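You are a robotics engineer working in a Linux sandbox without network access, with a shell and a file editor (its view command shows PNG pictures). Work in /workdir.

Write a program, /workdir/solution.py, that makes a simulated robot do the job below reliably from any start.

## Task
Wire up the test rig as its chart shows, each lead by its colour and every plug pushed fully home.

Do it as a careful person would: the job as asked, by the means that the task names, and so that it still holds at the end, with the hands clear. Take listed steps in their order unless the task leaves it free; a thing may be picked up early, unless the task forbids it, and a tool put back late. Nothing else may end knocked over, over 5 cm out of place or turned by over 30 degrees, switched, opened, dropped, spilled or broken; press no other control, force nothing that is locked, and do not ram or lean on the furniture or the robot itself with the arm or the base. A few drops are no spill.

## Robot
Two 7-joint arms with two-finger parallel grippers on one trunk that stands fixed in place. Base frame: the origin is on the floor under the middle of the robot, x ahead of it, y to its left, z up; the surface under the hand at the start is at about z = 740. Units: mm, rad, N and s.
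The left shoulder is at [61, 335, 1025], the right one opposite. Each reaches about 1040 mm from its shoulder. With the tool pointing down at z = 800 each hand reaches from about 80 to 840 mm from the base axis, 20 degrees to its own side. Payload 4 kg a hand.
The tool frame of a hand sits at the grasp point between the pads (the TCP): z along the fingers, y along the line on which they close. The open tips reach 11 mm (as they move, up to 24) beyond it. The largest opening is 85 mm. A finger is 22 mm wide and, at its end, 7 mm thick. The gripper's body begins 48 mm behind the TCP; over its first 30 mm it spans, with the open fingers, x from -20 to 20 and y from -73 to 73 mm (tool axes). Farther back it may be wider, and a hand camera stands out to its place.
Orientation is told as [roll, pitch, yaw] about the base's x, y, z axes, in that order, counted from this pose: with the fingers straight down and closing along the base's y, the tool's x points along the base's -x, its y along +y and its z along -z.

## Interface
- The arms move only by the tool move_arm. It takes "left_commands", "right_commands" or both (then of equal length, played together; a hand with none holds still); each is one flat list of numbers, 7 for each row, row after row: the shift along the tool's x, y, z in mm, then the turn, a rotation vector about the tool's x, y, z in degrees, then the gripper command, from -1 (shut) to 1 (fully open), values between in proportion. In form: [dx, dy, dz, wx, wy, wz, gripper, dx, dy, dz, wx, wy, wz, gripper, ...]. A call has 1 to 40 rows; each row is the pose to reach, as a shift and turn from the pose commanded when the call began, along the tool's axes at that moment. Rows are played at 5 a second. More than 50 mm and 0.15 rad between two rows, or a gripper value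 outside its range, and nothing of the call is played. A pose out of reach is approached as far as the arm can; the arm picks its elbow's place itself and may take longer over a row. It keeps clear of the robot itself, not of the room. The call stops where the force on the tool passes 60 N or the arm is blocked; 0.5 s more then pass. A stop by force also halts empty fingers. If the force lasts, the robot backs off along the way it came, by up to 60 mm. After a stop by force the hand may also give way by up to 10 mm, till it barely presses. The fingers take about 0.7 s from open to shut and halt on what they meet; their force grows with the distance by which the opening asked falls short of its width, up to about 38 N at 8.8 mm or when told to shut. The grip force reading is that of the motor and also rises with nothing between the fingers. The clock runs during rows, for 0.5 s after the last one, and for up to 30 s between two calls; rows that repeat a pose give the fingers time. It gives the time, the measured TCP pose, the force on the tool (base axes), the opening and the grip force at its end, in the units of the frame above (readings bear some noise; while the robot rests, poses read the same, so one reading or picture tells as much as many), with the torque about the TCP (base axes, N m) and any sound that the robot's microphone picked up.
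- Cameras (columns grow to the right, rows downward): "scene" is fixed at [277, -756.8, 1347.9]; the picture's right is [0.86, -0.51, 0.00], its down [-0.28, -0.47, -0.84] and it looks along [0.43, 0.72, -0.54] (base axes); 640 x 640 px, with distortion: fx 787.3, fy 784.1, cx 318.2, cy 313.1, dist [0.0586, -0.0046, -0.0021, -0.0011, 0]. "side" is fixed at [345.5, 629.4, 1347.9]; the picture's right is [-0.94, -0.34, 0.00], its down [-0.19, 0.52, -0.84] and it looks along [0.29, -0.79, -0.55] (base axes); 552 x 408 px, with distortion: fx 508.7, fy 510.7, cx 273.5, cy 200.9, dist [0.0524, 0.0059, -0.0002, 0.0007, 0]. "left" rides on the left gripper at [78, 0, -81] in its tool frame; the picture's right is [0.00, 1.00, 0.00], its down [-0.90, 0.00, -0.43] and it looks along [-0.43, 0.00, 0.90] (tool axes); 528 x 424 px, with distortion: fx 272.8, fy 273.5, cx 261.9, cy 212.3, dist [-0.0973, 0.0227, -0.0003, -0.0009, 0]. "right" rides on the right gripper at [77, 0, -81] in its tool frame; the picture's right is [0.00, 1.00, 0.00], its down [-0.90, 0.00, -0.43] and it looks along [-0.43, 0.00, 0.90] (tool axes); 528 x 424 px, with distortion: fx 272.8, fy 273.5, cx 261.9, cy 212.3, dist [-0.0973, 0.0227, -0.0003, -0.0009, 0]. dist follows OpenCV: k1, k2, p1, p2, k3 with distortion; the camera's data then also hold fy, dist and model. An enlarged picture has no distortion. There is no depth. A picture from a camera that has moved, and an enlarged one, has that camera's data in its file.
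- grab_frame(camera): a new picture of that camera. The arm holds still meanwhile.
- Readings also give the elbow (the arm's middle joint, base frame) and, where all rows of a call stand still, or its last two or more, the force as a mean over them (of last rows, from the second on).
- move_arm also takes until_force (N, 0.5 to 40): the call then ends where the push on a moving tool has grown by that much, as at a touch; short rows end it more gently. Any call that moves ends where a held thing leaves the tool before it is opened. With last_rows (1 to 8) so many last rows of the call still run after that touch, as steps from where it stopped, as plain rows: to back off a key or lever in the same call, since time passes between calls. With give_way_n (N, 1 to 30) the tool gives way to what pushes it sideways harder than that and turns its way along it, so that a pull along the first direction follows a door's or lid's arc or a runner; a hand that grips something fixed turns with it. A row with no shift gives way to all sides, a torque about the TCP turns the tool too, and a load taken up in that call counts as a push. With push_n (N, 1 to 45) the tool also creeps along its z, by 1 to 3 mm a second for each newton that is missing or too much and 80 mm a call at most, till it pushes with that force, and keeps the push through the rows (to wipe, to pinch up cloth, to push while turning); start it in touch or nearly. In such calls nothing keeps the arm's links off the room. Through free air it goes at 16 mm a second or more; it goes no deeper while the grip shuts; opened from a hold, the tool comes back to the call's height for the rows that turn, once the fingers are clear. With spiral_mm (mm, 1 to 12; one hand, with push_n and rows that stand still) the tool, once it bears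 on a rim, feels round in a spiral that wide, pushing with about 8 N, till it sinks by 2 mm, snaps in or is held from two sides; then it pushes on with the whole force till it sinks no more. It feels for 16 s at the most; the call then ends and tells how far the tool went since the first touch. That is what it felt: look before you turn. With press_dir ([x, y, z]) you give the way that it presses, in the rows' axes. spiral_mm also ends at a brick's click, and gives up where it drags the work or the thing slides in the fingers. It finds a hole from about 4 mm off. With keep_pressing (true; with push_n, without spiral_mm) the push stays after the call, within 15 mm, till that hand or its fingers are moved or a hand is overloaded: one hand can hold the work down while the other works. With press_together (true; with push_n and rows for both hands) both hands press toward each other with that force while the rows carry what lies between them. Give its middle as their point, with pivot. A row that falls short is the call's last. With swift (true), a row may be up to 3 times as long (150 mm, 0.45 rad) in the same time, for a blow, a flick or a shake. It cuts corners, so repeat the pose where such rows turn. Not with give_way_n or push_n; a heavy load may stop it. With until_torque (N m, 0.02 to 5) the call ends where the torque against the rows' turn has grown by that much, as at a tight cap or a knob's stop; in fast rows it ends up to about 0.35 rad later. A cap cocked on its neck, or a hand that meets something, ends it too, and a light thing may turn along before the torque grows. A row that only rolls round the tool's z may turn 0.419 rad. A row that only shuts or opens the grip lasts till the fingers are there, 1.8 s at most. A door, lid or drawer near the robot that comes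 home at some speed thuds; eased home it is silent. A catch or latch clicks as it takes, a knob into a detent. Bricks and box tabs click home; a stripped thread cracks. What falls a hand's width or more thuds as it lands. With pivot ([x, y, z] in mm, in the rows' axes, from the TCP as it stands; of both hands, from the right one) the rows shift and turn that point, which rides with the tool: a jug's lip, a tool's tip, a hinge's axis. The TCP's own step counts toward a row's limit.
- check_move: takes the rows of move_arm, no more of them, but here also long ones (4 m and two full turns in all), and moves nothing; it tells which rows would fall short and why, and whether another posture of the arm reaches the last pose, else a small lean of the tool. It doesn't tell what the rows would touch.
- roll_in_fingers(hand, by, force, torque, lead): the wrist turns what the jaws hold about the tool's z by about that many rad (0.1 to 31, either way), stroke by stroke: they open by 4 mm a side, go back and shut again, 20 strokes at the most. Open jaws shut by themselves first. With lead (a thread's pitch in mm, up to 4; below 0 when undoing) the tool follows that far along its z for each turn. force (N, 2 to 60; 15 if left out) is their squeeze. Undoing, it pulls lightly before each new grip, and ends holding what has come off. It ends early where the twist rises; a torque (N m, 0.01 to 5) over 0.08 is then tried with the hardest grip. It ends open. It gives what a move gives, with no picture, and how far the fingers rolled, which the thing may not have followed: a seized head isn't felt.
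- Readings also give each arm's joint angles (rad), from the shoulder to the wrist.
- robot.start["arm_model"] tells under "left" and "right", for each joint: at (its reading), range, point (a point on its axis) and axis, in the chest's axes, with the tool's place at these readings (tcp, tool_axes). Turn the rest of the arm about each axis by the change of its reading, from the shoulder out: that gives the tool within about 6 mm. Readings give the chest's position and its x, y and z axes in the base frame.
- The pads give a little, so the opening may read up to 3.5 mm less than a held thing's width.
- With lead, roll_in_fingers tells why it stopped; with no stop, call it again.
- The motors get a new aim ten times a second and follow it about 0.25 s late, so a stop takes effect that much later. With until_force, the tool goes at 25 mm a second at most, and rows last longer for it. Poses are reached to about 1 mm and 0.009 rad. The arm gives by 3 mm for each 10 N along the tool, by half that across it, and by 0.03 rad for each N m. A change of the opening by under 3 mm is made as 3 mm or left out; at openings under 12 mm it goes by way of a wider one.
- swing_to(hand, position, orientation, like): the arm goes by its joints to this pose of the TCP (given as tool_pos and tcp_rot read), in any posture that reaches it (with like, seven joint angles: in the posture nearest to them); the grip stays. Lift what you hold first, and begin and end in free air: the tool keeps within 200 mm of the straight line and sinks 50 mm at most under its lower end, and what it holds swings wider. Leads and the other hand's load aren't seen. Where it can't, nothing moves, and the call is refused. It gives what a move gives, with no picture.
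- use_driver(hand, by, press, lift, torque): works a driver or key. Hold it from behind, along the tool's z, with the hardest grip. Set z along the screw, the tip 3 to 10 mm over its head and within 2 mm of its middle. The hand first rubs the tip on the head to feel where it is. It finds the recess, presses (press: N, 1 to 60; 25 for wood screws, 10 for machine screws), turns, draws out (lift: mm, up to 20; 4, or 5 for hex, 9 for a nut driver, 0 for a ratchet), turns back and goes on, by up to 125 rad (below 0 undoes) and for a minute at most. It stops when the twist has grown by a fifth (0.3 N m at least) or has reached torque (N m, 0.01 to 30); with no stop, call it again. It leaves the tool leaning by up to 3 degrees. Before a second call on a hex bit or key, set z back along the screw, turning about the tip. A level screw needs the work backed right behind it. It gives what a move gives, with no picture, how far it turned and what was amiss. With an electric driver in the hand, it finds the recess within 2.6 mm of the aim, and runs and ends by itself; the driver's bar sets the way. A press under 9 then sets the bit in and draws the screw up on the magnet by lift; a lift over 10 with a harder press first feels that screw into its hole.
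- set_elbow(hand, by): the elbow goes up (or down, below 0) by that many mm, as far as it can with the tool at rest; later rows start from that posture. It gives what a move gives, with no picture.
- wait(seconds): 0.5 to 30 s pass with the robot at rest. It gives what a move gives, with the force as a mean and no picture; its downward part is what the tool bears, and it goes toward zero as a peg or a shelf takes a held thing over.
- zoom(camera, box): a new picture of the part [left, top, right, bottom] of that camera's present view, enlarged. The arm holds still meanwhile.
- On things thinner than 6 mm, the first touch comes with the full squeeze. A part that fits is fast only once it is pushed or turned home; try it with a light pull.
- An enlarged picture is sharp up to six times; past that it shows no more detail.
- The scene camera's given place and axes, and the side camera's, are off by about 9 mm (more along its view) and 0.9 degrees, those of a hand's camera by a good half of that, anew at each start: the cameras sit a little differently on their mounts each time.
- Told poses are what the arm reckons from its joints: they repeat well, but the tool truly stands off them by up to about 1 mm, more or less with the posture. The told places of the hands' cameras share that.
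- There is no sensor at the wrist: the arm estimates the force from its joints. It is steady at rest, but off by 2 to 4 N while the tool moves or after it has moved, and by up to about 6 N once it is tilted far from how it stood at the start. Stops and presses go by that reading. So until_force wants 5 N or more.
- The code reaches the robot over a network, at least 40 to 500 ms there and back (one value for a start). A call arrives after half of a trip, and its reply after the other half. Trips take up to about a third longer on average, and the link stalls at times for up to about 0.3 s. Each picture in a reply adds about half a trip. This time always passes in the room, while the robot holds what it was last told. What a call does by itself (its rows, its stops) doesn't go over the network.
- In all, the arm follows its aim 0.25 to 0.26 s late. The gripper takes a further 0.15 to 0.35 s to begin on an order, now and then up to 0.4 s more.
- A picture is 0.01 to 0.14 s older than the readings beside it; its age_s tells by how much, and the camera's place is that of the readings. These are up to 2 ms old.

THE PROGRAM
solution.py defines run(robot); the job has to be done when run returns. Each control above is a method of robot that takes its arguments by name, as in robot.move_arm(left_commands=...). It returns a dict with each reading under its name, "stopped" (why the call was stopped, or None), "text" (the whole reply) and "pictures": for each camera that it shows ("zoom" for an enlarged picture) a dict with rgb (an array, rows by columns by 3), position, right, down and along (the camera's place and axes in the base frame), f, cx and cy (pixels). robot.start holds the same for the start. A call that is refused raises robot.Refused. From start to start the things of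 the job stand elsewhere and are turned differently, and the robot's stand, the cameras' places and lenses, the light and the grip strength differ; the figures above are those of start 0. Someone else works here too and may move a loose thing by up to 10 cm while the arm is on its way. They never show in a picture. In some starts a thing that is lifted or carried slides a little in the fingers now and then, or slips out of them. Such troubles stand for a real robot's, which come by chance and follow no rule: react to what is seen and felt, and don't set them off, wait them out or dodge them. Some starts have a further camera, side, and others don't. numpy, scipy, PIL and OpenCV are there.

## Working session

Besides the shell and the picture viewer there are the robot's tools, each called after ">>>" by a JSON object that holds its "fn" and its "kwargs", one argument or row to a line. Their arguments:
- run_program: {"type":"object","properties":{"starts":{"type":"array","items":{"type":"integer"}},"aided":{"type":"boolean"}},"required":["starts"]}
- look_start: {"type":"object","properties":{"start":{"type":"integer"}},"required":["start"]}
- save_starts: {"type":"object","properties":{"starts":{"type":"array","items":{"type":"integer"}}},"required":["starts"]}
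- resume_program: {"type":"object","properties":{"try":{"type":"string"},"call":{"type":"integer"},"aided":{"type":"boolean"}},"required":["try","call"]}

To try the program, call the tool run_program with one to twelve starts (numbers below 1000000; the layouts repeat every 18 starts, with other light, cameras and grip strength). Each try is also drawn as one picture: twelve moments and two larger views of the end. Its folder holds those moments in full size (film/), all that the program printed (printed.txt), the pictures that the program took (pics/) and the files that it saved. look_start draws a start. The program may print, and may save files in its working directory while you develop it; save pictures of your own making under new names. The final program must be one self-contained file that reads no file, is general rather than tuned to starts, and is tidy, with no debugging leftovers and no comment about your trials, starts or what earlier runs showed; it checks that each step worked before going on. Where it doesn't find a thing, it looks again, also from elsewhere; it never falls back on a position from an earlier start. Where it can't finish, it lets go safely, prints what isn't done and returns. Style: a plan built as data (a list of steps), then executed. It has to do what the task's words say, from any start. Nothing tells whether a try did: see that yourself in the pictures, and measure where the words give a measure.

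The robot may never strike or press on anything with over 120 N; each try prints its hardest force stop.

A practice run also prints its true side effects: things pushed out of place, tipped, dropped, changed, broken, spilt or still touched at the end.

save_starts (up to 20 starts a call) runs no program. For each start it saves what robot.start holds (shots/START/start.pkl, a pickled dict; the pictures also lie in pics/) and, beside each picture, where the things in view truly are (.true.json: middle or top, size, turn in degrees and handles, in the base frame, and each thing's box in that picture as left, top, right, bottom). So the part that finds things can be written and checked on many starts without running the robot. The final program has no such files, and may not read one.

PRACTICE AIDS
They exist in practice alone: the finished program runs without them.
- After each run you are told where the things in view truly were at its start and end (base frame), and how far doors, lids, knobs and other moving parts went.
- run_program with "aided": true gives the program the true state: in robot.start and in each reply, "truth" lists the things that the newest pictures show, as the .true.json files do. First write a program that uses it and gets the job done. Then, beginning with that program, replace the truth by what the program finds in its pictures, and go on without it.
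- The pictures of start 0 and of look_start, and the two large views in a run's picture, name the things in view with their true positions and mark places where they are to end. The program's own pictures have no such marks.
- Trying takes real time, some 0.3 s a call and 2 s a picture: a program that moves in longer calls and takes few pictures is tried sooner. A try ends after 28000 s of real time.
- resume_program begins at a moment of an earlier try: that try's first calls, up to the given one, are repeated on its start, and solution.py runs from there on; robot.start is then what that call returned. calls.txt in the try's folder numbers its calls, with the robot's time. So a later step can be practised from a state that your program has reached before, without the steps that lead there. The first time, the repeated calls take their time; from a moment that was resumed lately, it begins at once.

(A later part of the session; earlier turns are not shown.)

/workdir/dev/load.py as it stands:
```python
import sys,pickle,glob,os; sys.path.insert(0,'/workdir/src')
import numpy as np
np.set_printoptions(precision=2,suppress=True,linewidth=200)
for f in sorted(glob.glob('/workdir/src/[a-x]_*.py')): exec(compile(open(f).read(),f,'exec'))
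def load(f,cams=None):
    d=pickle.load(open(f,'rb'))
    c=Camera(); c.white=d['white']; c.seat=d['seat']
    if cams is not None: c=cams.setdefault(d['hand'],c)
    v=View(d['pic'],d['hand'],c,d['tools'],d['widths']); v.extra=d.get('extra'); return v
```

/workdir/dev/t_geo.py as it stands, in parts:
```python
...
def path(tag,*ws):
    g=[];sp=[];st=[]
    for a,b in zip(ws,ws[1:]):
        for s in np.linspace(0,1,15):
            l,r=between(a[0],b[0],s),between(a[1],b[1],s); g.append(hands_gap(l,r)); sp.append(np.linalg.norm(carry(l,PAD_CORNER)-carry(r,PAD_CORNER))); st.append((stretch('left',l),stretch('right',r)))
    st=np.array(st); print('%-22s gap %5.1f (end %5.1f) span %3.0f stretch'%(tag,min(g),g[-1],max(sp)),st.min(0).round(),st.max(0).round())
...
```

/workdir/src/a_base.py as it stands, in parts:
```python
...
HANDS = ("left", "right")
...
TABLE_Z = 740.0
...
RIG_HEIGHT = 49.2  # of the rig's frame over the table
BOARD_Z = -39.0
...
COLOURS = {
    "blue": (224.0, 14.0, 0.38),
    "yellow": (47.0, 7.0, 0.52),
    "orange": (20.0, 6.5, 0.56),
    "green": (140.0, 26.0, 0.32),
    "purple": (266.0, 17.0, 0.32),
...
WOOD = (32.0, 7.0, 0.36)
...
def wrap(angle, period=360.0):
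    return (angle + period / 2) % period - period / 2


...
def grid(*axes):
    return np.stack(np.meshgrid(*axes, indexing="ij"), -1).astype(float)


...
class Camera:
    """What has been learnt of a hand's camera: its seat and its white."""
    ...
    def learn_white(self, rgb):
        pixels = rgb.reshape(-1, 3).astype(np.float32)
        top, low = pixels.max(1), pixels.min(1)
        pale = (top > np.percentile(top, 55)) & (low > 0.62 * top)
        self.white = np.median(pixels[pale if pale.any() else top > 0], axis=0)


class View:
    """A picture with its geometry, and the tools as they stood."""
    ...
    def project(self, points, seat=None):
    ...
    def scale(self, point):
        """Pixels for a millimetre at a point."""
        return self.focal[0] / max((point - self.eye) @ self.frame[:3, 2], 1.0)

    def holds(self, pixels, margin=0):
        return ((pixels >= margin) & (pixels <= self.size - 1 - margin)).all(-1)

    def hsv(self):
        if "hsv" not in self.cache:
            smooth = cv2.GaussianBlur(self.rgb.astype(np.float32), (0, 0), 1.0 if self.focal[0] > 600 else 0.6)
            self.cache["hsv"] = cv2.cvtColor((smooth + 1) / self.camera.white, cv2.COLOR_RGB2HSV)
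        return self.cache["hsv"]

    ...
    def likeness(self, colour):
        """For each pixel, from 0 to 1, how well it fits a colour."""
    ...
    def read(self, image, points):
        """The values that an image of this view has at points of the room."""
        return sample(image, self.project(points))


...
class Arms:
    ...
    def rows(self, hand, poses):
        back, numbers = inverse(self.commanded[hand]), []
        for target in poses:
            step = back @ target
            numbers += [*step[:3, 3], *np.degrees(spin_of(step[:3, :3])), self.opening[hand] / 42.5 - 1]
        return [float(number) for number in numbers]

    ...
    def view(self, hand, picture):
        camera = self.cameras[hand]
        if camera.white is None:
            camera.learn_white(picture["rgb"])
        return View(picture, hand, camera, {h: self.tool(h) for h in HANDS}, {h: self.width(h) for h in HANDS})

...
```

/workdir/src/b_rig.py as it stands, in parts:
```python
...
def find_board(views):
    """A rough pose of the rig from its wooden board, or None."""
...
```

>>> {"fn": "run_program", "kwargs": {
  "starts": [101,112,123,134,145,156,167,178,189,200]
}}

```text
start 101: the program ran to its end; ended at 462 s after 427 calls; force stops 0; side effects: none; picture: runs/025_start101/film.png
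truly, at the start (base frame, mm): blue lead middle [857.0, -343.0, 743.0]; blue plug middle [800.0, -290.0, 745.0], turned 32.0 degrees; blue plug middle [835.0, -268.0, 745.0], turned 32.0 degrees; yellow lead middle [734.0, -408.0, 743.0]; yellow plug middle [704.0, -336.0, 745.0], turned 7.0 degrees; yellow plug middle [745.0, -331.0, 745.0], turned 8.0 degrees; orange lead middle [512.0, -333.0, 743.0]; orange plug middle [483.0, -260.0, 745.0], turned 6.0 degrees; orange plug middle [524.0, -256.0, 745.0], turned 6.0 degrees; green lead middle [749.0, 248.0, 742.0]; green plug middle [743.0, 174.0, 743.0], turned 12.0 degrees; green plug middle [784.0, 183.0, 743.0], turned 12.0 degrees; purple lead middle [596.0, 192.0, 742.0]; purple plug middle [622.0, 123.0, 743.0], turned 36.0 degrees; purple plug middle [655.0, 147.0, 743.0], turned 36.0 degrees
truly, at the end (base frame, mm): blue lead middle [743.0, -131.0, 880.0]; blue plug middle [743.0, -184.0, 824.0], turned 10.0 degrees; blue plug middle [743.0, -94.0, 794.0], turned 55.0 degrees; yellow lead middle [716.0, -132.0, 880.0]; yellow plug middle [715.0, -184.0, 824.0], turned 10.0 degrees; yellow plug middle [715.0, -95.0, 794.0], turned 58.0 degrees; orange lead middle [688.0, -131.0, 880.0]; orange plug middle [687.0, -184.0, 824.0], turned 10.0 degrees; orange plug middle [687.0, -95.0, 794.0], turned 55.0 degrees; green lead middle [726.0, 41.0, 851.0]; green plug middle [755.0, 73.0, 808.0], turned -90.0 degrees; green plug middle [680.0, 56.0, 778.0], turned -90.0 degrees; purple lead middle [711.0, 7.0, 846.0]; purple plug middle [680.0, 26.0, 778.0], turned -89.0 degrees; purple plug middle [693.0, -41.0, 794.0], turned -91.0 degrees; motor heatsink middle [610.0, 450.0, 749.0], turned -90.0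 degrees
blue: motor A to controller A
yellow: motor B to controller B
orange: motor C to controller C
purple: controller RX to receiver CH2
green: receiver CH1 to servo IN
done: all leads are plugged in as the chart shows

start 112: the program ran to its end; ended at 591 s after 476 calls; force stops 0; side effects: none; picture: runs/025_start112/film.png
truly, at the start (base frame, mm): blue lead middle [796.0, -353.0, 743.0]; blue plug middle [761.0, -284.0, 745.0], turned 11.0 degrees; blue plug middle [802.0, -275.0, 745.0], turned 12.0 degrees; yellow lead middle [662.0, -299.0, 743.0]; yellow plug middle [643.0, -223.0, 745.0], turned -1.0 degrees; yellow plug middle [685.0, -224.0, 745.0], turned -1.0 degrees; orange lead middle [481.0, -280.0, 743.0]; orange plug middle [511.0, -207.0, 745.0], turned -38.0 degrees; orange plug middle [544.0, -233.0, 745.0], turned -38.0 degrees; green lead middle [713.0, 288.0, 742.0]; green plug middle [696.0, 216.0, 743.0], turned 3.0 degrees; green plug middle [737.0, 219.0, 743.0], turned 3.0 degrees; purple lead middle [523.0, 283.0, 742.0]; purple plug middle [521.0, 209.0, 743.0], turned 15.0 degrees; purple plug middle [562.0, 220.0, 743.0], turned 15.0 degrees
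truly, at the end (base frame, mm): blue lead middle [694.0, -81.0, 880.0]; blue plug middle [693.0, -134.0, 823.0], turned 17.0 degrees; blue plug middle [693.0, -45.0, 793.0], turned 55.0 degrees; yellow lead middle [667.0, -81.0, 880.0]; yellow plug middle [665.0, -134.0, 824.0], turned 25.0 degrees; yellow plug middle [665.0, -45.0, 793.0], turned 68.0 degrees; orange lead middle [639.0, -82.0, 880.0]; orange plug middle [637.0, -134.0, 824.0], turned 7.0 degrees; orange plug middle [637.0, -45.0, 794.0], turned 56.0 degrees; green lead middle [680.0, 89.0, 847.0]; green plug middle [705.0, 123.0, 808.0], turned -91.0 degrees; green plug middle [630.0, 106.0, 778.0], turned -90.0 degrees; purple lead middle [634.0, 42.0, 856.0]; purple plug middle [643.0, 9.0, 794.0], turned 90.0 degrees; purple plug middle [630.0, 76.0, 778.0], turned 91.0 degrees; motor heatsink middle [560.0, 500.0, 749.0], turned -90.0 degrees
blue: motor A to controller A
yellow: motor B to controller B
orange: motor C to controller C
purple: controller RX to receiver CH2
green: receiver CH1 to servo IN
setback: no purple plug hangs in sight
setback: no purple plug hangs in sight
setback: no purple plug hangs in sight
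done: all leads are plugged in as the chart shows

start 123: the program ran to its end; ended at 454 s after 436 calls; force stops 0; side effects: none; picture: runs/025_start123/film.png
truly, at the start (base frame, mm): blue lead middle [749.0, -351.0, 743.0]; blue plug middle [721.0, -278.0, 745.0], turned 5.0 degrees; blue plug middle [763.0, -274.0, 745.0], turned 5.0 degrees; yellow lead middle [629.0, -308.0, 743.0]; yellow plug middle [639.0, -230.0, 745.0], turned -23.0 degrees; yellow plug middle [678.0, -246.0, 745.0], turned -22.0 degrees; orange lead middle [484.0, -258.0, 743.0]; orange plug middle [480.0, -180.0, 745.0], turned -13.0 degrees; orange plug middle [521.0, -189.0, 745.0], turned -13.0 degrees; green lead middle [750.0, 272.0, 742.0]; green plug middle [724.0, 203.0, 743.0], turned -4.0 degrees; green plug middle [766.0, 200.0, 743.0], turned -4.0 degrees; purple lead middle [586.0, 307.0, 742.0]; purple plug middle [547.0, 244.0, 743.0], turned -16.0 degrees; purple plug middle [588.0, 232.0, 743.0], turned -16.0 degrees; motor heatsink middle [560.0, 500.0, 749.0], turned -90.0 degrees
truly, at the end (base frame, mm): blue lead middle [694.0, -81.0, 880.0]; blue plug middle [693.0, -134.0, 824.0], turned 21.0 degrees; blue plug middle [693.0, -45.0, 794.0], turned 65.0 degrees; yellow lead middle [666.0, -81.0, 880.0]; yellow plug middle [665.0, -134.0, 823.0], turned 11.0 degrees; yellow plug middle [665.0, -45.0, 794.0], turned 62.0 degrees; orange lead middle [640.0, -81.0, 880.0]; orange plug middle [637.0, -134.0, 824.0], turned 2.0 degrees; orange plug middle [637.0, -45.0, 794.0], turned 52.0 degrees; green lead middle [677.0, 91.0, 851.0]; green plug middle [705.0, 122.0, 808.0], turned -90.0 degrees; green plug middle [630.0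, 106.0, 778.0], turned -90.0 degrees; purple lead middle [662.0, 57.0, 845.0]; purple plug middle [630.0, 76.0, 778.0], turned -91.0 degrees; purple plug middle [643.0, 9.0, 794.0], turned -91.0 degrees; motor heatsink middle [560.0, 500.0, 749.0], turned -90.0 degrees
blue: motor A to controller A
yellow: motor B to controller B
orange: motor C to controller C
purple: controller RX to receiver CH2
green: receiver CH1 to servo IN
done: all leads are plugged in as the chart shows

start 134: the program ran to its end; ended at 448 s after 417 calls; force stops 0; side effects: none; picture: runs/025_start134/film.png
truly, at the start (base frame, mm): blue lead middle [774.0, -252.0, 743.0]; blue plug middle [776.0, -174.0, 745.0], turned -17.0 degrees; blue plug middle [816.0, -187.0, 745.0], turned -17.0 degrees; yellow lead middle [585.0, -266.0, 743.0]; yellow plug middle [567.0, -190.0, 745.0], turned -2.0 degrees; yellow plug middle [609.0, -191.0, 745.0], turned -2.0 degrees; orange lead middle [432.0, -184.0, 743.0]; orange plug middle [430.0, -106.0, 745.0], turned -14.0 degrees; orange plug middle [471.0, -116.0, 745.0], turned -14.0 degrees; green lead middle [653.0, 336.0, 742.0]; green plug middle [632.0, 265.0, 743.0], turned 0.0 degrees; green plug middle [674.0, 265.0, 743.0], turned 0.0 degrees; purple lead middle [464.0, 288.0, 742.0]; purple plug middle [429.0, 222.0, 743.0], turned -12.0 degrees; purple plug middle [470.0, 214.0, 743.0], turned -12.0 degrees
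truly, at the end (base frame, mm): blue lead middle [647.0, -32.0, 880.0]; blue plug middle [643.0, -84.0, 823.0], turned 17.0 degrees; blue plug middle [643.0, 5.0, 794.0], turned 52.0 degrees; yellow lead middle [616.0, -31.0, 880.0]; yellow plug middle [615.0, -84.0, 823.0], turned 15.0 degrees; yellow plug middle [615.0, 5.0, 793.0], turned 58.0 degrees; orange lead middle [589.0, -32.0, 880.0]; orange plug middle [587.0, -84.0, 823.0], turned 16.0 degrees; orange plug middle [587.0, 5.0, 793.0], turned 53.0 degrees; green lead middle [627.0, 140.0, 850.0]; green plug middle [655.0, 172.0, 808.0], turned -91.0 degrees; green plug middle [580.0, 156.0, 778.0], turned -89.0 degrees; purple lead middle [612.0, 107.0, 845.0]; purple plug middle [580.0, 126.0, 778.0], turned -90.0 degrees; purple plug middle [593.0, 59.0, 794.0], turned -90.0 degrees; motor heatsink middle [510.0, 550.0, 749.0], turned -90.0 degrees
blue: motor A to controller A
yellow: motor B to controller B
orange: motor C to controller C
purple: controller RX to receiver CH2
green: receiver CH1 to servo IN
done: all leads are plugged in as the chart shows

start 145: the program ran to its end; ended at 39 s after 39 calls; force stops 0; side effects: none; picture: runs/025_start145/film.png
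truly, at the start (base frame, mm): blue lead middle [829.0, -321.0, 743.0]; blue plug middle [787.0, -255.0, 745.0], turned 17.0 degrees; blue plug middle [827.0, -243.0, 745.0], turned 17.0 degrees; yellow lead middle [716.0, -294.0, 743.0]; yellow plug middle [689.0, -220.0, 745.0], turned 5.0 degrees; yellow plug middle [731.0, -217.0, 745.0], turned 5.0 degrees; orange lead middle [598.0, -225.0, 743.0]; orange plug middle [572.0, -151.0, 745.0], turned 4.0 degrees; orange plug middle [614.0, -148.0, 745.0], turned 4.0 degrees; green lead middle [720.0, 282.0, 742.0]; green plug middle [723.0, 208.0, 743.0], turned 20.0 degrees; green plug middle [763.0, 222.0, 743.0], turned 20.0 degrees; purple lead middle [526.0, 162.0, 742.0]; purple plug middle [535.0, 89.0, 743.0], turned 23.0 degrees; purple plug middle [574.0, 105.0, 743.0], turned 23.0 degrees
truly, at the end (base frame, mm): blue lead middle [829.0, -321.0, 743.0]; blue plug middle [787.0, -255.0, 745.0], turned 17.0 degrees; blue plug middle [827.0, -243.0, 745.0], turned 17.0 degrees; yellow lead middle [716.0, -294.0, 743.0]; yellow plug middle [689.0, -220.0, 745.0], turned 5.0 degrees; yellow plug middle [731.0, -217.0, 745.0], turned 5.0 degrees; orange lead middle [598.0, -225.0, 743.0]; orange plug middle [572.0, -151.0, 745.0], turned 4.0 degrees; orange plug middle [614.0, -148.0, 745.0], turned 4.0 degrees; green lead middle [720.0, 282.0, 742.0]; green plug middle [723.0, 208.0, 743.0], turned 20.0 degrees; green plug middle [763.0, 222.0, 743.0], turned 20.0 degrees; purple lead middle [526.0, 162.0, 742.0]; purple plug middle [535.0, 89.0, 743.0], turned 23.0 degrees; purple plug middle [574.0, 105.0, 743.0], turned 23.0 degrees; motor heatsink middle [610.0, 500.0, 749.0], turned -90.0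 degrees
setback: the rig is not in sight
setback: the rig is not in sight
setback: the rig is not in sight
setback: the rig is not in sight
not done: the rig and its chart were not made out

start 156: the program ran to its end; ended at 703 s after 466 calls; force stops 0; side effects: none; picture: runs/025_start156/film.png
truly, at the start (base frame, mm): blue lead middle [721.0, -309.0, 743.0]; blue plug middle [679.0, -243.0, 745.0], turned 18.0 degrees; blue plug middle [719.0, -230.0, 745.0], turned 18.0 degrees; yellow lead middle [503.0, -171.0, 743.0]; yellow plug middle [477.0, -97.0, 745.0], turned 4.0 degrees; yellow plug middle [519.0, -94.0, 745.0], turned 4.0 degrees; orange lead middle [502.0, -306.0, 743.0]; orange plug middle [505.0, -229.0, 748.0], turned -18.0 degrees; orange plug middle [547.0, -241.0, 745.0], turned -20.0 degrees; green lead middle [780.0, 302.0, 742.0]; green plug middle [756.0, 232.0, 743.0], turned -2.0 degrees; green plug middle [798.0, 231.0, 743.0], turned -2.0 degrees; purple lead middle [512.0, 300.0, 742.0]; purple plug middle [499.0, 228.0, 743.0], turned 6.0 degrees; purple plug middle [541.0, 232.0, 743.0], turned 6.0 degrees; motor heatsink middle [510.0, 550.0, 749.0], turned -90.0 degrees
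truly, at the end (base frame, mm): blue lead middle [644.0, -31.0, 880.0]; blue plug middle [643.0, -84.0, 824.0], turned 16.0 degrees; blue plug middle [643.0, 5.0, 794.0], turned 56.0 degrees; yellow lead middle [615.0, -32.0, 880.0]; yellow plug middle [615.0, -83.0, 824.0], turned 10.0 degrees; yellow plug middle [615.0, 5.0, 794.0], turned 53.0 degrees; orange lead middle [590.0, -32.0, 880.0]; orange plug middle [587.0, -84.0, 824.0], turned 13.0 degrees; orange plug middle [587.0, 5.0, 794.0], turned 53.0 degrees; green lead middle [626.0, 141.0, 851.0]; green plug middle [655.0, 172.0, 808.0], turned -89.0 degrees; green plug middle [580.0, 156.0, 778.0], turned -90.0 degrees; purple lead middle [612.0, 108.0, 844.0]; purple plug middle [580.0, 127.0, 778.0], turned -91.0 degrees; purple plug middle [593.0, 59.0, 794.0], turned -90.0 degrees; motor heatsink middle [510.0, 550.0, 749.0], turned -90.0 degrees
blue: motor A to controller A
yellow: motor B to controller B
orange: motor C to controller C
purple: controller RX to receiver CH2
green: receiver CH1 to servo IN
setback: stopped in row 7 (left hand): the held thing left the tool; the commanded pose is now the measured one
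done: all leads are plugged in as the chart shows

start 167: the program ran to its end; ended at 482 s after 432 calls; force stops 0; side effects: none; picture: runs/025_start167/film.png
truly, at the start (base frame, mm): blue lead middle [850.0, -382.0, 743.0]; blue plug middle [794.0, -328.0, 745.0], turned 31.0 degrees; blue plug middle [830.0, -306.0, 745.0], turned 31.0 degrees; yellow lead middle [506.0, -247.0, 743.0]; yellow plug middle [531.0, -173.0, 745.0], turned -34.0 degrees; yellow plug middle [566.0, -196.0, 745.0], turned -33.0 degrees; orange lead middle [439.0, -256.0, 743.0]; orange plug middle [435.0, -178.0, 745.0], turned -13.0 degrees; orange plug middle [476.0, -187.0, 745.0], turned -13.0 degrees; green lead middle [655.0, 231.0, 743.0]; green plug middle [674.0, 166.0, 743.0], turned 37.0 degrees; green plug middle [704.0, 172.0, 743.0], turned 28.0 degrees; purple lead middle [613.0, 205.0, 743.0]; purple plug middle [591.0, 135.0, 743.0], turned -1.0 degrees; purple plug middle [630.0, 133.0, 744.0], turned -4.0 degrees
truly, at the end (base frame, mm): blue lead middle [692.0, -131.0, 880.0]; blue plug middle [693.0, -184.0, 824.0], turned 10.0 degrees; blue plug middle [693.0, -95.0, 793.0], turned 58.0 degrees; yellow lead middle [666.0, -131.0, 880.0]; yellow plug middle [665.0, -184.0, 823.0], turned 8.0 degrees; yellow plug middle [665.0, -95.0, 794.0], turned 54.0 degrees; orange lead middle [641.0, -132.0, 880.0]; orange plug middle [637.0, -184.0, 823.0], turned 14.0 degrees; orange plug middle [637.0, -95.0, 794.0], turned 51.0 degrees; green lead middle [674.0, 41.0, 852.0]; green plug middle [630.0, 56.0, 778.0], turned 89.0 degrees; green plug middle [705.0, 72.0, 808.0], turned 89.0 degrees; purple lead middle [662.0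, 8.0, 844.0]; purple plug middle [630.0, 27.0, 778.0], turned -90.0 degrees; purple plug middle [643.0, -41.0, 794.0], turned -91.0 degrees; motor heatsink middle [560.0, 450.0, 749.0], turned -90.0 degrees
blue: motor A to controller A
yellow: motor B to controller B
orange: motor C to controller C
purple: controller RX to receiver CH2
green: receiver CH1 to servo IN
done: all leads are plugged in as the chart shows

start 178: the program ran to its end; ended at 498 s after 408 calls; force stops 0; side effects: none; picture: runs/025_start178/film.png
truly, at the start (base frame, mm): blue lead middle [726.0, -289.0, 743.0]; blue plug middle [676.0, -229.0, 745.0], turned 24.0 degrees; blue plug middle [715.0, -212.0, 745.0], turned 24.0 degrees; yellow lead middle [588.0, -308.0, 743.0]; yellow plug middle [596.0, -230.0, 745.0], turned -22.0 degrees; yellow plug middle [635.0, -245.0, 745.0], turned -21.0 degrees; orange lead middle [552.0, -245.0, 743.0]; orange plug middle [521.0, -177.0, 745.0], turned 17.0 degrees; orange plug middle [561.0, -165.0, 745.0], turned 17.0 degrees; green lead middle [779.0, 229.0, 742.0]; green plug middle [759.0, 158.0, 743.0], turned 1.0 degrees; green plug middle [801.0, 159.0, 743.0], turned 1.0 degrees; purple lead middle [574.0, 367.0, 742.0]; purple plug middle [587.0, 294.0, 743.0], turned 26.0 degrees; purple plug middle [625.0, 312.0, 743.0], turned 26.0 degrees; motor heatsink middle [510.0, 550.0, 749.0], turned -90.0 degrees
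truly, at the end (base frame, mm): blue lead middle [645.0, -31.0, 880.0]; blue plug middle [643.0, -84.0, 824.0], turned 16.0 degrees; blue plug middle [643.0, 5.0, 794.0], turned 57.0 degrees; yellow lead middle [617.0, -31.0, 880.0]; yellow plug middle [615.0, -84.0, 823.0], turned 16.0 degrees; yellow plug middle [615.0, 5.0, 794.0], turned 60.0 degrees; orange lead middle [580.0, -36.0, 879.0]; orange plug middle [587.0, -84.0, 824.0], turned 15.0 degrees; orange plug middle [587.0, 5.0, 794.0], turned 57.0 degrees; green lead middle [627.0, 141.0, 851.0]; green plug middle [655.0, 173.0, 808.0], turned -90.0 degrees; green plug middle [580.0, 156.0, 778.0], turned -90.0 degrees; purple lead middle [612.0, 107.0, 845.0]; purple plug middle [580.0, 126.0, 778.0], turned -90.0 degrees; purple plug middle [593.0, 59.0, 794.0], turned -90.0 degrees; motor heatsink middle [510.0, 550.0, 749.0], turned -90.0 degrees
blue: motor A to controller A
yellow: motor B to controller B
orange: motor C to controller C
purple: controller RX to receiver CH2
green: receiver CH1 to servo IN
done: all leads are plugged in as the chart shows

start 189: the program ran to its end; ended at 575 s after 458 calls; force stops 0; side effects: none; picture: runs/025_start189/film.png
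truly, at the start (base frame, mm): blue lead middle [718.0, -366.0, 743.0]; blue plug middle [726.0, -288.0, 745.0], turned -21.0 degrees; blue plug middle [765.0, -303.0, 745.0], turned -21.0 degrees; yellow lead middle [630.0, -346.0, 743.0]; yellow plug middle [629.0, -268.0, 745.0], turned -15.0 degrees; yellow plug middle [670.0, -279.0, 745.0], turned -15.0 degrees; orange lead middle [502.0, -293.0, 743.0]; orange plug middle [497.0, -214.0, 745.0], turned -12.0 degrees; orange plug middle [539.0, -223.0, 745.0], turned -12.0 degrees; green lead middle [737.0, 298.0, 742.0]; green plug middle [735.0, 224.0, 743.0], turned 15.0 degrees; green plug middle [775.0, 234.0, 743.0], turned 15.0 degrees; purple lead middle [513.0, 203.0, 742.0]; purple plug middle [530.0, 131.0, 743.0], turned 29.0 degrees; purple plug middle [567.0, 151.0, 743.0], turned 29.0 degrees; motor heatsink middle [560.0, 500.0, 749.0], turned -90.0 degrees
truly, at the end (base frame, mm): blue lead middle [695.0, -81.0, 880.0]; blue plug middle [693.0, -134.0, 824.0], turned 17.0 degrees; blue plug middle [693.0, -45.0, 794.0], turned 57.0 degrees; yellow lead middle [666.0, -81.0, 880.0]; yellow plug middle [665.0, -134.0, 824.0], turned 15.0 degrees; yellow plug middle [665.0, -45.0, 793.0], turned 55.0 degrees; orange lead middle [639.0, -81.0, 880.0]; orange plug middle [637.0, -134.0, 824.0], turned 3.0 degrees; orange plug middle [637.0, -45.0, 794.0], turned 54.0 degrees; green lead middle [675.0, 90.0, 851.0]; green plug middle [705.0, 123.0, 808.0], turned -90.0 degrees; green plug middle [630.0, 106.0, 778.0], turned -90.0 degrees; purple lead middle [660.0, 57.0, 846.0]; purple plug middle [630.0, 76.0, 778.0], turned -88.0 degrees; purple plug middle [643.0, 10.0, 794.0], turned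 -90.0 degrees; motor heatsink middle [560.0, 500.0, 749.0], turned -90.0 degrees
blue: motor A to controller A
yellow: motor B to controller B
orange: motor C to controller C
purple: controller RX to receiver CH2
green: receiver CH1 to servo IN
done: all leads are plugged in as the chart shows

start 200: the program ran to its end; ended at 511 s after 447 calls; force stops 0; side effects: none; picture: runs/025_start200/film.png
truly, at the start (base frame, mm): blue lead middle [874.0, -287.0, 743.0]; blue plug middle [854.0, -211.0, 745.0], turned 0.0 degrees; blue plug middle [896.0, -211.0, 745.0], turned 0.0 degrees; yellow lead middle [650.0, -352.0, 743.0]; yellow plug middle [632.0, -276.0, 745.0], turned -3.0 degrees; yellow plug middle [674.0, -278.0, 745.0], turned -2.0 degrees; orange lead middle [522.0, -208.0, 743.0]; orange plug middle [504.0, -132.0, 745.0], turned -2.0 degrees; orange plug middle [546.0, -133.0, 745.0], turned -2.0 degrees; green lead middle [714.0, 264.0, 742.0]; green plug middle [697.0, 192.0, 743.0], turned 3.0 degrees; green plug middle [739.0, 194.0, 743.0], turned 3.0 degrees; purple lead middle [523.0, 163.0, 742.0]; purple plug middle [464.0, 118.0, 743.0], turned -37.0 degrees; purple plug middle [498.0, 93.0, 743.0], turned -37.0 degrees
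truly, at the end (base frame, mm): blue lead middle [695.0, -81.0, 880.0]; blue plug middle [693.0, -134.0, 823.0], turned 17.0 degrees; blue plug middle [693.0, -45.0, 793.0], turned 56.0 degrees; yellow lead middle [665.0, -81.0, 880.0]; yellow plug middle [665.0, -134.0, 824.0], turned 10.0 degrees; yellow plug middle [665.0, -45.0, 793.0], turned 61.0 degrees; orange lead middle [637.0, -81.0, 880.0]; orange plug middle [637.0, -134.0, 824.0], turned 16.0 degrees; orange plug middle [637.0, -45.0, 794.0], turned 56.0 degrees; green lead middle [697.0, 109.0, 820.0]; green plug middle [705.0, 122.0, 808.0], turned -92.0 degrees; green plug middle [630.0, 106.0, 778.0], turned 89.0 degrees; purple lead middle [659.0, 57.0, 846.0]; purple plug middle [630.0, 76.0, 778.0], turned -88.0 degrees; purple plug middle [643.0, 9.0, 794.0], turned -90.0 degrees; motor heatsink middle [560.0, 500.0, 749.0], turned -90.0 degrees
blue: motor A to controller A
yellow: motor B to controller B
orange: motor C to controller C
purple: controller RX to receiver CH2
green: receiver CH1 to servo IN
setback: a green plug has slipped from the fingers
done: all leads are plugged in as the chart shows
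```

```bash
cd /workdir; ls runs/025_start145/pics | head -30; ls shots | tr '\n' ' '; python3 - <<'E'
import cv2,glob,numpy as np
fs=sorted(glob.glob('/workdir/runs/025_start145/pics/*.png'))[:10]
fs=[f for f in fs if 'left' in f or 'right' in f][:8]
ims=[cv2.resize(cv2.imread(f),(400,321)) for f in fs]
cv2.imwrite('/workdir/tmp/m.png',np.vstack([np.hstack(ims[:4]),np.hstack(ims[4:8])]))
print(fs)
E
```

```text
000_left.json
000_left.png
000_right.json
000_right.png
000_scene.json
000_scene.png
000_side.json
000_side.png
005_left.json
005_left.png
006_right.json
006_right.png
008_left.json
008_left.png
009_right.json
009_right.png
012_left.json
012_left.png
013_right.json
013_right.png
015_left.json
015_left.png
016_right.json
016_right.png
019_left.json
019_left.png
020_right.json
020_right.png
022_left.json
022_left.png
0 1 10 11 12 13 14 15 16 17 2 3 4 5 6 7 8 9 ['/workdir/runs/025_start145/pics/000_left.png', '/workdir/runs/025_start145/pics/000_right.png', '/workdir/runs/025_start145/pics/005_left.png', '/workdir/runs/025_start145/pics/006_right.png', '/workdir/runs/025_start145/pics/008_left.png', '/workdir/runs/025_start145/pics/009_right.png', '/workdir/runs/025_start145/pics/012_left.png', '/workdir/runs/025_start145/pics/013_right.png']
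```

View /workdir/tmp/m.png

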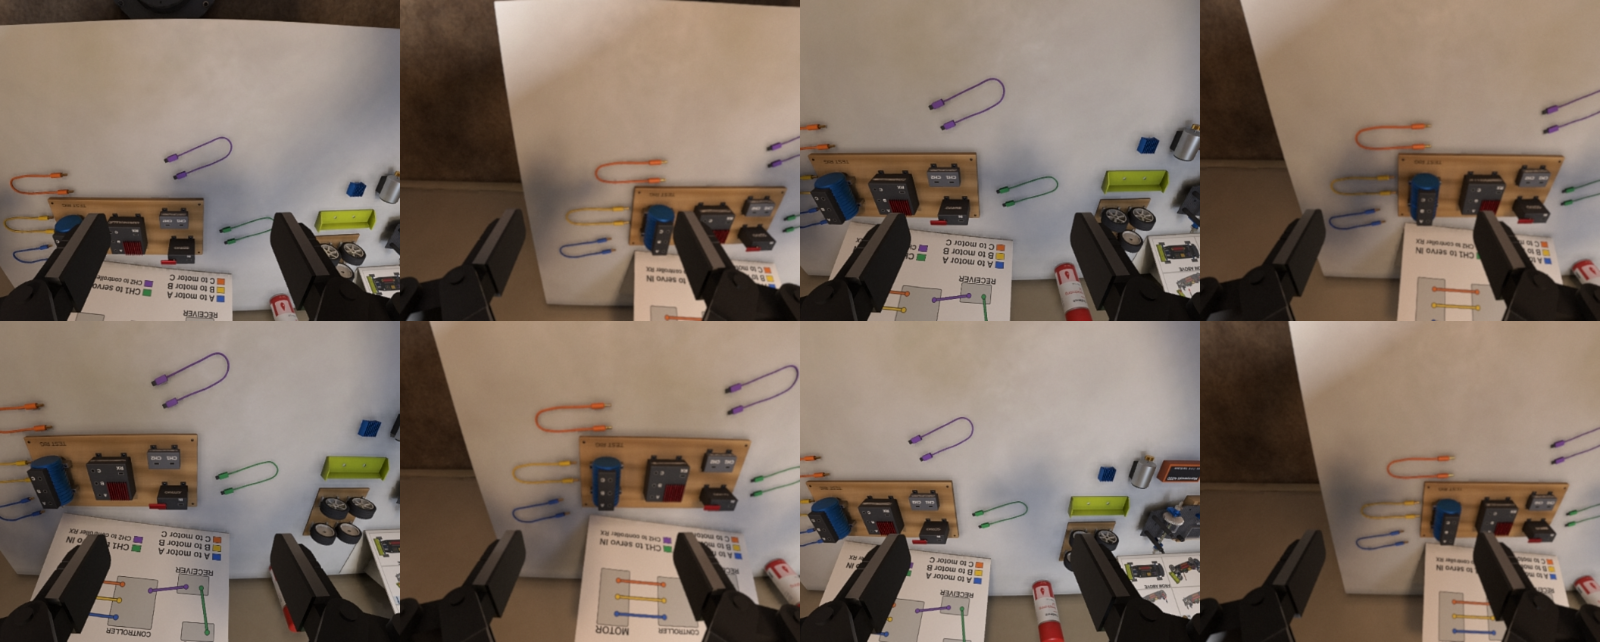

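```bash
cd /workdir; cat runs/025_start145/pics/005_left.json | head -c 700; echo; cat >> dev/load.py <<'E'

import json
def pic(f, cams):
    """A picture of a run's pics/ folder."""
    j=json.load(open(f[:-4]+'.json')); j['rgb']=cv2.imread(f)[:,:,::-1].copy()
    hand='left' if 'left' in os.path.basename(f) else 'right'; c=cams.setdefault(hand,Camera())
    if c.white is None: c.learn_white(j['rgb'])
    return View(j,hand,c,{},{})
E
cat > dev/t_board.py <<'E'
from load import *
d='/workdir/runs/025_start145/pics/'; cams={}; ims=[]
for a,b in (('005','006'),('008','009'),('012','013')):
    views=[pic(d+a+'_left.png',cams),pic(d+b+'_right.png',cams)]
    plane = grid(np.arange(300, 1000, 2.), np.arange(-480, 480, 2.), [TABLE_Z + RIG_HEIGHT + BOARD_Z])[:, :, 0]
    w=[view.read(view.likeness(WOOD), plane) for view in views]
    ims.append((np.dstack([w[0],w[1],w[1]])*255).astype(np.uint8)); print(find_board(views))
cv2.imwrite('/workdir/tmp/m.png',np.hstack(ims))
E
cd dev; python3 t_board.py
```

```text
{"position": [437.3, 189.2, 1115.8], "right": [-0.001, 1.0, 0.0035], "down": [0.8628, -0.0009, 0.5056], "along": [0.5056, 0.0035, -0.8628], "f": 272.8, "cx": 261.9, "cy": 212.3, "fy": 273.5, "dist": [-0.0973, 0.0227, -0.0003, -0.0009, 0], "model": "radial", "age_s": 0.051}
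None
None
None
```

View /workdir/tmp/m.png

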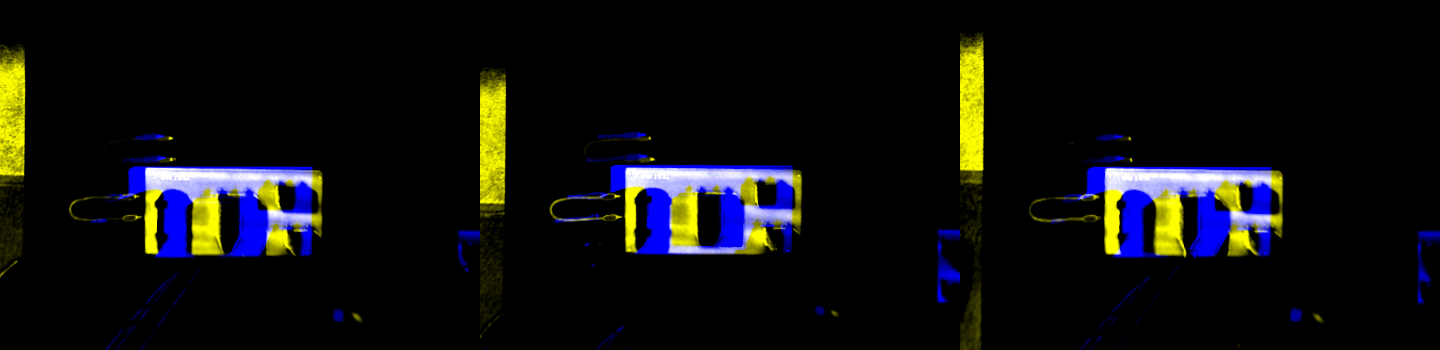

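>>> {"fn": "save_starts", "kwargs": {
  "starts": [301,302,303,304,305,306,307,308,309,310,311,312,313,314,315,316,317,318,319,320]
}}

```text
shots/301: start.pkl, pics/000_scene.true.json, pics/000_right.true.json, pics/000_left.true.json, pics/000_side.true.json
shots/302: start.pkl, pics/000_scene.true.json, pics/000_right.true.json, pics/000_left.true.json, pics/000_side.true.json
shots/303: start.pkl, pics/000_scene.true.json, pics/000_right.true.json, pics/000_left.true.json, pics/000_side.true.json
shots/304: start.pkl, pics/000_scene.true.json, pics/000_right.true.json, pics/000_left.true.json, pics/000_side.true.json
shots/305: start.pkl, pics/000_scene.true.json, pics/000_right.true.json, pics/000_left.true.json, pics/000_side.true.json
shots/306: start.pkl, pics/000_scene.true.json, pics/000_right.true.json, pics/000_left.true.json, pics/000_side.true.json
shots/307: start.pkl, pics/000_scene.true.json, pics/000_right.true.json, pics/000_left.true.json, pics/000_side.true.json
shots/308: start.pkl, pics/000_scene.true.json, pics/000_right.true.json, pics/000_left.true.json, pics/000_side.true.json
shots/309: start.pkl, pics/000_scene.true.json, pics/000_right.true.json, pics/000_left.true.json, pics/000_side.true.json
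shots/310: start.pkl, pics/000_scene.true.json, pics/000_right.true.json, pics/000_left.true.json, pics/000_side.true.json
shots/311: start.pkl, pics/000_scene.true.json, pics/000_right.true.json, pics/000_left.true.json, pics/000_side.true.json
shots/312: start.pkl, pics/000_scene.true.json, pics/000_right.true.json, pics/000_left.true.json, pics/000_side.true.json
shots/313: start.pkl, pics/000_scene.true.json, pics/000_right.true.json, pics/000_left.true.json, pics/000_side.true.json
shots/314: start.pkl, pics/000_scene.true.json, pics/000_right.true.json, pics/000_left.true.json, pics/000_side.true.json
shots/315: start.pkl, pics/000_scene.true.json, pics/000_right.true.json, pics/000_left.true.json, pics/000_side.true.json
shots/316: start.pkl, pics/000_scene.true.json, pics/000_right.true.json, pics/000_left.true.json, pics/000_side.true.json
shots/317: start.pkl, pics/000_scene.true.json, pics/000_right.true.json, pics/000_left.true.json, pics/000_side.true.json
shots/318: start.pkl, pics/000_scene.true.json, pics/000_right.true.json, pics/000_left.true.json, pics/000_side.true.json
shots/319: start.pkl, pics/000_scene.true.json, pics/000_right.true.json, pics/000_left.true.json, pics/000_side.true.json
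shots/320: start.pkl, pics/000_scene.true.json, pics/000_right.true.json, pics/000_left.true.json, pics/000_side.true.json
```

>>> {"fn": "save_starts", "kwargs": {
  "starts": [321,322,323,324,325,326,327,328,329,330,331,332,333,334,335,336,337,338,339,340]
}}

```text
shots/321: start.pkl, pics/000_scene.true.json, pics/000_right.true.json, pics/000_left.true.json, pics/000_side.true.json
shots/322: start.pkl, pics/000_scene.true.json, pics/000_right.true.json, pics/000_left.true.json, pics/000_side.true.json
shots/323: start.pkl, pics/000_scene.true.json, pics/000_right.true.json, pics/000_left.true.json, pics/000_side.true.json
shots/324: start.pkl, pics/000_scene.true.json, pics/000_right.true.json, pics/000_left.true.json, pics/000_side.true.json
shots/325: start.pkl, pics/000_scene.true.json, pics/000_right.true.json, pics/000_left.true.json, pics/000_side.true.json
shots/326: start.pkl, pics/000_scene.true.json, pics/000_right.true.json, pics/000_left.true.json, pics/000_side.true.json
shots/327: start.pkl, pics/000_scene.true.json, pics/000_right.true.json, pics/000_left.true.json, pics/000_side.true.json
shots/328: start.pkl, pics/000_scene.true.json, pics/000_right.true.json, pics/000_left.true.json, pics/000_side.true.json
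shots/329: start.pkl, pics/000_scene.true.json, pics/000_right.true.json, pics/000_left.true.json, pics/000_side.true.json
shots/330: start.pkl, pics/000_scene.true.json, pics/000_right.true.json, pics/000_left.true.json, pics/000_side.true.json
shots/331: start.pkl, pics/000_scene.true.json, pics/000_right.true.json, pics/000_left.true.json, pics/000_side.true.json
shots/332: start.pkl, pics/000_scene.true.json, pics/000_right.true.json, pics/000_left.true.json, pics/000_side.true.json
shots/333: start.pkl, pics/000_scene.true.json, pics/000_right.true.json, pics/000_left.true.json, pics/000_side.true.json
shots/334: start.pkl, pics/000_scene.true.json, pics/000_right.true.json, pics/000_left.true.json, pics/000_side.true.json
shots/335: start.pkl, pics/000_scene.true.json, pics/000_right.true.json, pics/000_left.true.json, pics/000_side.true.json
shots/336: start.pkl, pics/000_scene.true.json, pics/000_right.true.json, pics/000_left.true.json, pics/000_side.true.json
shots/337: start.pkl, pics/000_scene.true.json, pics/000_right.true.json, pics/000_left.true.json, pics/000_side.true.json
shots/338: start.pkl, pics/000_scene.true.json, pics/000_right.true.json, pics/000_left.true.json, pics/000_side.true.json
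shots/339: start.pkl, pics/000_scene.true.json, pics/000_right.true.json, pics/000_left.true.json, pics/000_side.true.json
shots/340: start.pkl, pics/000_scene.true.json, pics/000_right.true.json, pics/000_left.true.json, pics/000_side.true.json
```

>>> {"fn": "save_starts", "kwargs": {
  "starts": [341,342,343,344,345,346,347,348,349,350,351,352,353,354,355,356,357,358,359,360]
}}

```text
shots/341: start.pkl, pics/000_scene.true.json, pics/000_right.true.json, pics/000_left.true.json, pics/000_side.true.json
shots/342: start.pkl, pics/000_scene.true.json, pics/000_right.true.json, pics/000_left.true.json, pics/000_side.true.json
shots/343: start.pkl, pics/000_scene.true.json, pics/000_right.true.json, pics/000_left.true.json, pics/000_side.true.json
shots/344: start.pkl, pics/000_scene.true.json, pics/000_right.true.json, pics/000_left.true.json, pics/000_side.true.json
shots/345: start.pkl, pics/000_scene.true.json, pics/000_right.true.json, pics/000_left.true.json, pics/000_side.true.json
shots/346: start.pkl, pics/000_scene.true.json, pics/000_right.true.json, pics/000_left.true.json, pics/000_side.true.json
shots/347: start.pkl, pics/000_scene.true.json, pics/000_right.true.json, pics/000_left.true.json, pics/000_side.true.json
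shots/348: start.pkl, pics/000_scene.true.json, pics/000_right.true.json, pics/000_left.true.json, pics/000_side.true.json
shots/349: start.pkl, pics/000_scene.true.json, pics/000_right.true.json, pics/000_left.true.json, pics/000_side.true.json
shots/350: start.pkl, pics/000_scene.true.json, pics/000_right.true.json, pics/000_left.true.json, pics/000_side.true.json
shots/351: start.pkl, pics/000_scene.true.json, pics/000_right.true.json, pics/000_left.true.json, pics/000_side.true.json
shots/352: start.pkl, pics/000_scene.true.json, pics/000_right.true.json, pics/000_left.true.json, pics/000_side.true.json
shots/353: start.pkl, pics/000_scene.true.json, pics/000_right.true.json, pics/000_left.true.json, pics/000_side.true.json
shots/354: start.pkl, pics/000_scene.true.json, pics/000_right.true.json, pics/000_left.true.json, pics/000_side.true.json
shots/355: start.pkl, pics/000_scene.true.json, pics/000_right.true.json, pics/000_left.true.json, pics/000_side.true.json
shots/356: start.pkl, pics/000_scene.true.json, pics/000_right.true.json, pics/000_left.true.json, pics/000_side.true.json
shots/357: start.pkl, pics/000_scene.true.json, pics/000_right.true.json, pics/000_left.true.json, pics/000_side.true.json
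shots/358: start.pkl, pics/000_scene.true.json, pics/000_right.true.json, pics/000_left.true.json, pics/000_side.true.json
shots/359: start.pkl, pics/000_scene.true.json, pics/000_right.true.json, pics/000_left.true.json, pics/000_side.true.json
shots/360: start.pkl, pics/000_scene.true.json, pics/000_right.true.json, pics/000_left.true.json, pics/000_side.true.json
```

```bash
cd /workdir; ls shots/301 shots/301/pics; python3 -c "
import json;j=json.load(open('shots/301/pics/000_left.true.json'));print(str(j)[:900])"
```

```text
shots/301:
pics
start.pkl

shots/301/pics:
000_left.json
000_left.png
000_left.true.json
000_right.json
000_right.png
000_right.true.json
000_scene.json
000_scene.png
000_scene.true.json
000_side.json
000_side.png
000_side.true.json
{'time_s': 0.0, 'things': [{'name': 'blue lead', 'centre': [804.0, -363.0, 743.0], 'corners': [[780.0, -308.0, 745.0], [788.0, -408.0, 742.0], [818.0, -405.0, 742.0], [822.0, -305.0, 745.0]], 'top_z': 746.0, 'box': [17, 306, 64, 325]}, {'name': 'blue plug', 'centre': [779.0, -289.0, 745.0], 'size': [10.0, 10.0, 37.0], 'yaw': 3.0, 'tilt': 90, 'foot_top_z': [740.0, 750.0], 'box': [57, 306, 71, 312]}, {'name': 'blue plug', 'centre': [821.0, -287.0, 745.0], 'size': [10.0, 10.0, 37.0], 'yaw': 4.0, 'tilt': 90, 'foot_top_z': [740.0, 750.0], 'box': [64, 320, 77, 326]}, {'name': 'yellow lead', 'centre': [717.0, -407.0, 743.0], 'corners': [[698.0, -350.0, 745.0], [702.0, -453.0, 742.0], [729.0, -454.0, 742.0], [740.0, -351.0, 745.0]], 'top_z': 746.0, 'box': [-14, 273, 31, 294]}, {'name': 'yellow plug', 'centre': [698.0, -331.0, 745.0], 'size': [10.0, 10.0, 37.0], 'yaw': -2.0, 'tilt': 90, 'foot_top
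```

```bash
cd /workdir/dev; cat > t_many.py <<'E'
from load import *
from collections import defaultdict
S=defaultdict(list); names=Counter(); rows=[]
for d in sorted(glob.glob('/workdir/shots/*'),key=lambda d:int(d.split('/')[-1])):
    s=int(d.split('/')[-1]); cams={}; views=[]; errs=[]
    for h in HANDS:
        v=pic(d+'/pics/000_%s.png'%h,cams); views.append(v); T=json.load(open(d+'/pics/000_%s.true.json'%h))['things']; e=[]
        for t in T:
            names[t['name']]+=1
            if t['name'].endswith(' plug'):
                b=np.array(t['box'],float); c=(b[:2]+b[2:])/2; p=v.project(t['centre'])
                if not v.holds(c,25): continue
                e.append((p-c)/v.scale(np.array(t['centre'])))
                col=t['name'].split()[0]; x,y=c.astype(int); w=v.hsv()[y-4:y+5,x-4:x+5].reshape(-1,3)
                w=w[np.abs(wrap(w[:,0]-COLOURS[col][0]))<2.2*COLOURS[col][1]+6]; w=w[w[:,2]>.2]
                if len(w)>25: w=w[np.argsort(-w[:,1])[:12]]; S[col].append((*np.median(w,0),s))
        errs.append(np.median(e,0) if e else np.zeros(2))
    r=[find_board(x) for x in (views,views[:1],views[1:])]
    rows.append((s,errs,r))
print(names)
for c,v in S.items():
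    v=np.array(v); print(c,COLOURS[c],len(v),'hue',np.percentile(v[:,0],[0,2,50,98,100]),'sat',np.percentile(v[:,1],[0,2,10,50]),'val',np.percentile(v[:,2],[0,50]))
E=np.array([np.linalg.norm(e) for _,es,_ in rows for e in es]); print('cam err',np.percentile(E,[50,90,99,100]))
for s,es,r in rows:
    if r[0] is None or max(map(np.linalg.norm,es))>15: print(s,es,[x is not None and x[:2,3].round() for x in r])
E
python3 t_many.py
```

```text
Traceback (most recent call last):
  File "/workdir/dev/t_many.py", line 11, in <module>
    b=np.array(t['box'],float); c=(b[:2]+b[2:])/2; p=v.project(t['centre'])
               ~^^^^^^^
KeyError: 'box'
```

```bash
cd /workdir/dev; sed -i "s/if t\['name'\].endswith(' plug'):/if t['name'].endswith(' plug') and 'box' in t:/" t_many.py; python3 t_many.py
```

```text
Counter({'blue plug': 312, 'yellow plug': 312, 'orange plug': 312, 'green plug': 312, 'purple plug': 312, 'blue lead': 156, 'yellow lead': 156, 'orange lead': 156, 'green lead': 156, 'purple lead': 156, 'motor heatsink': 40, 'wiring chart': 20})
yellow (47.0, 7.0, 0.52) 262 hue [42.49 43.81 46.36 49.92 53.32] sat [0.61 0.62 0.65 0.68] val [0.46 0.98]
orange (20.0, 6.5, 0.56) 267 hue [19.53 19.92 21.29 23.12 23.69] sat [0.65 0.67 0.68 0.73] val [0.56 1.02]
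green (140.0, 26.0, 0.32) 222 hue [135.96 137.72 143.68 153.07 157.92] sat [0.5  0.51 0.54 0.56] val [0.34 0.58]
purple (266.0, 17.0, 0.32) 220 hue [253.81 255.09 262.67 268.12 271.57] sat [0.46 0.48 0.5  0.54] val [0.48 0.92]
blue (224.0, 14.0, 0.38) 263 hue [221.49 222.25 224.3  225.88 226.88] sat [0.54 0.54 0.58 0.62] val [0.52 0.79]
cam err [ 4.73  9.76 13.23 17.49]
351 [array([6.22, 2.58]), array([-14.76,   9.39])] [False, array([666., -59.]), array([659., -30.])]
```

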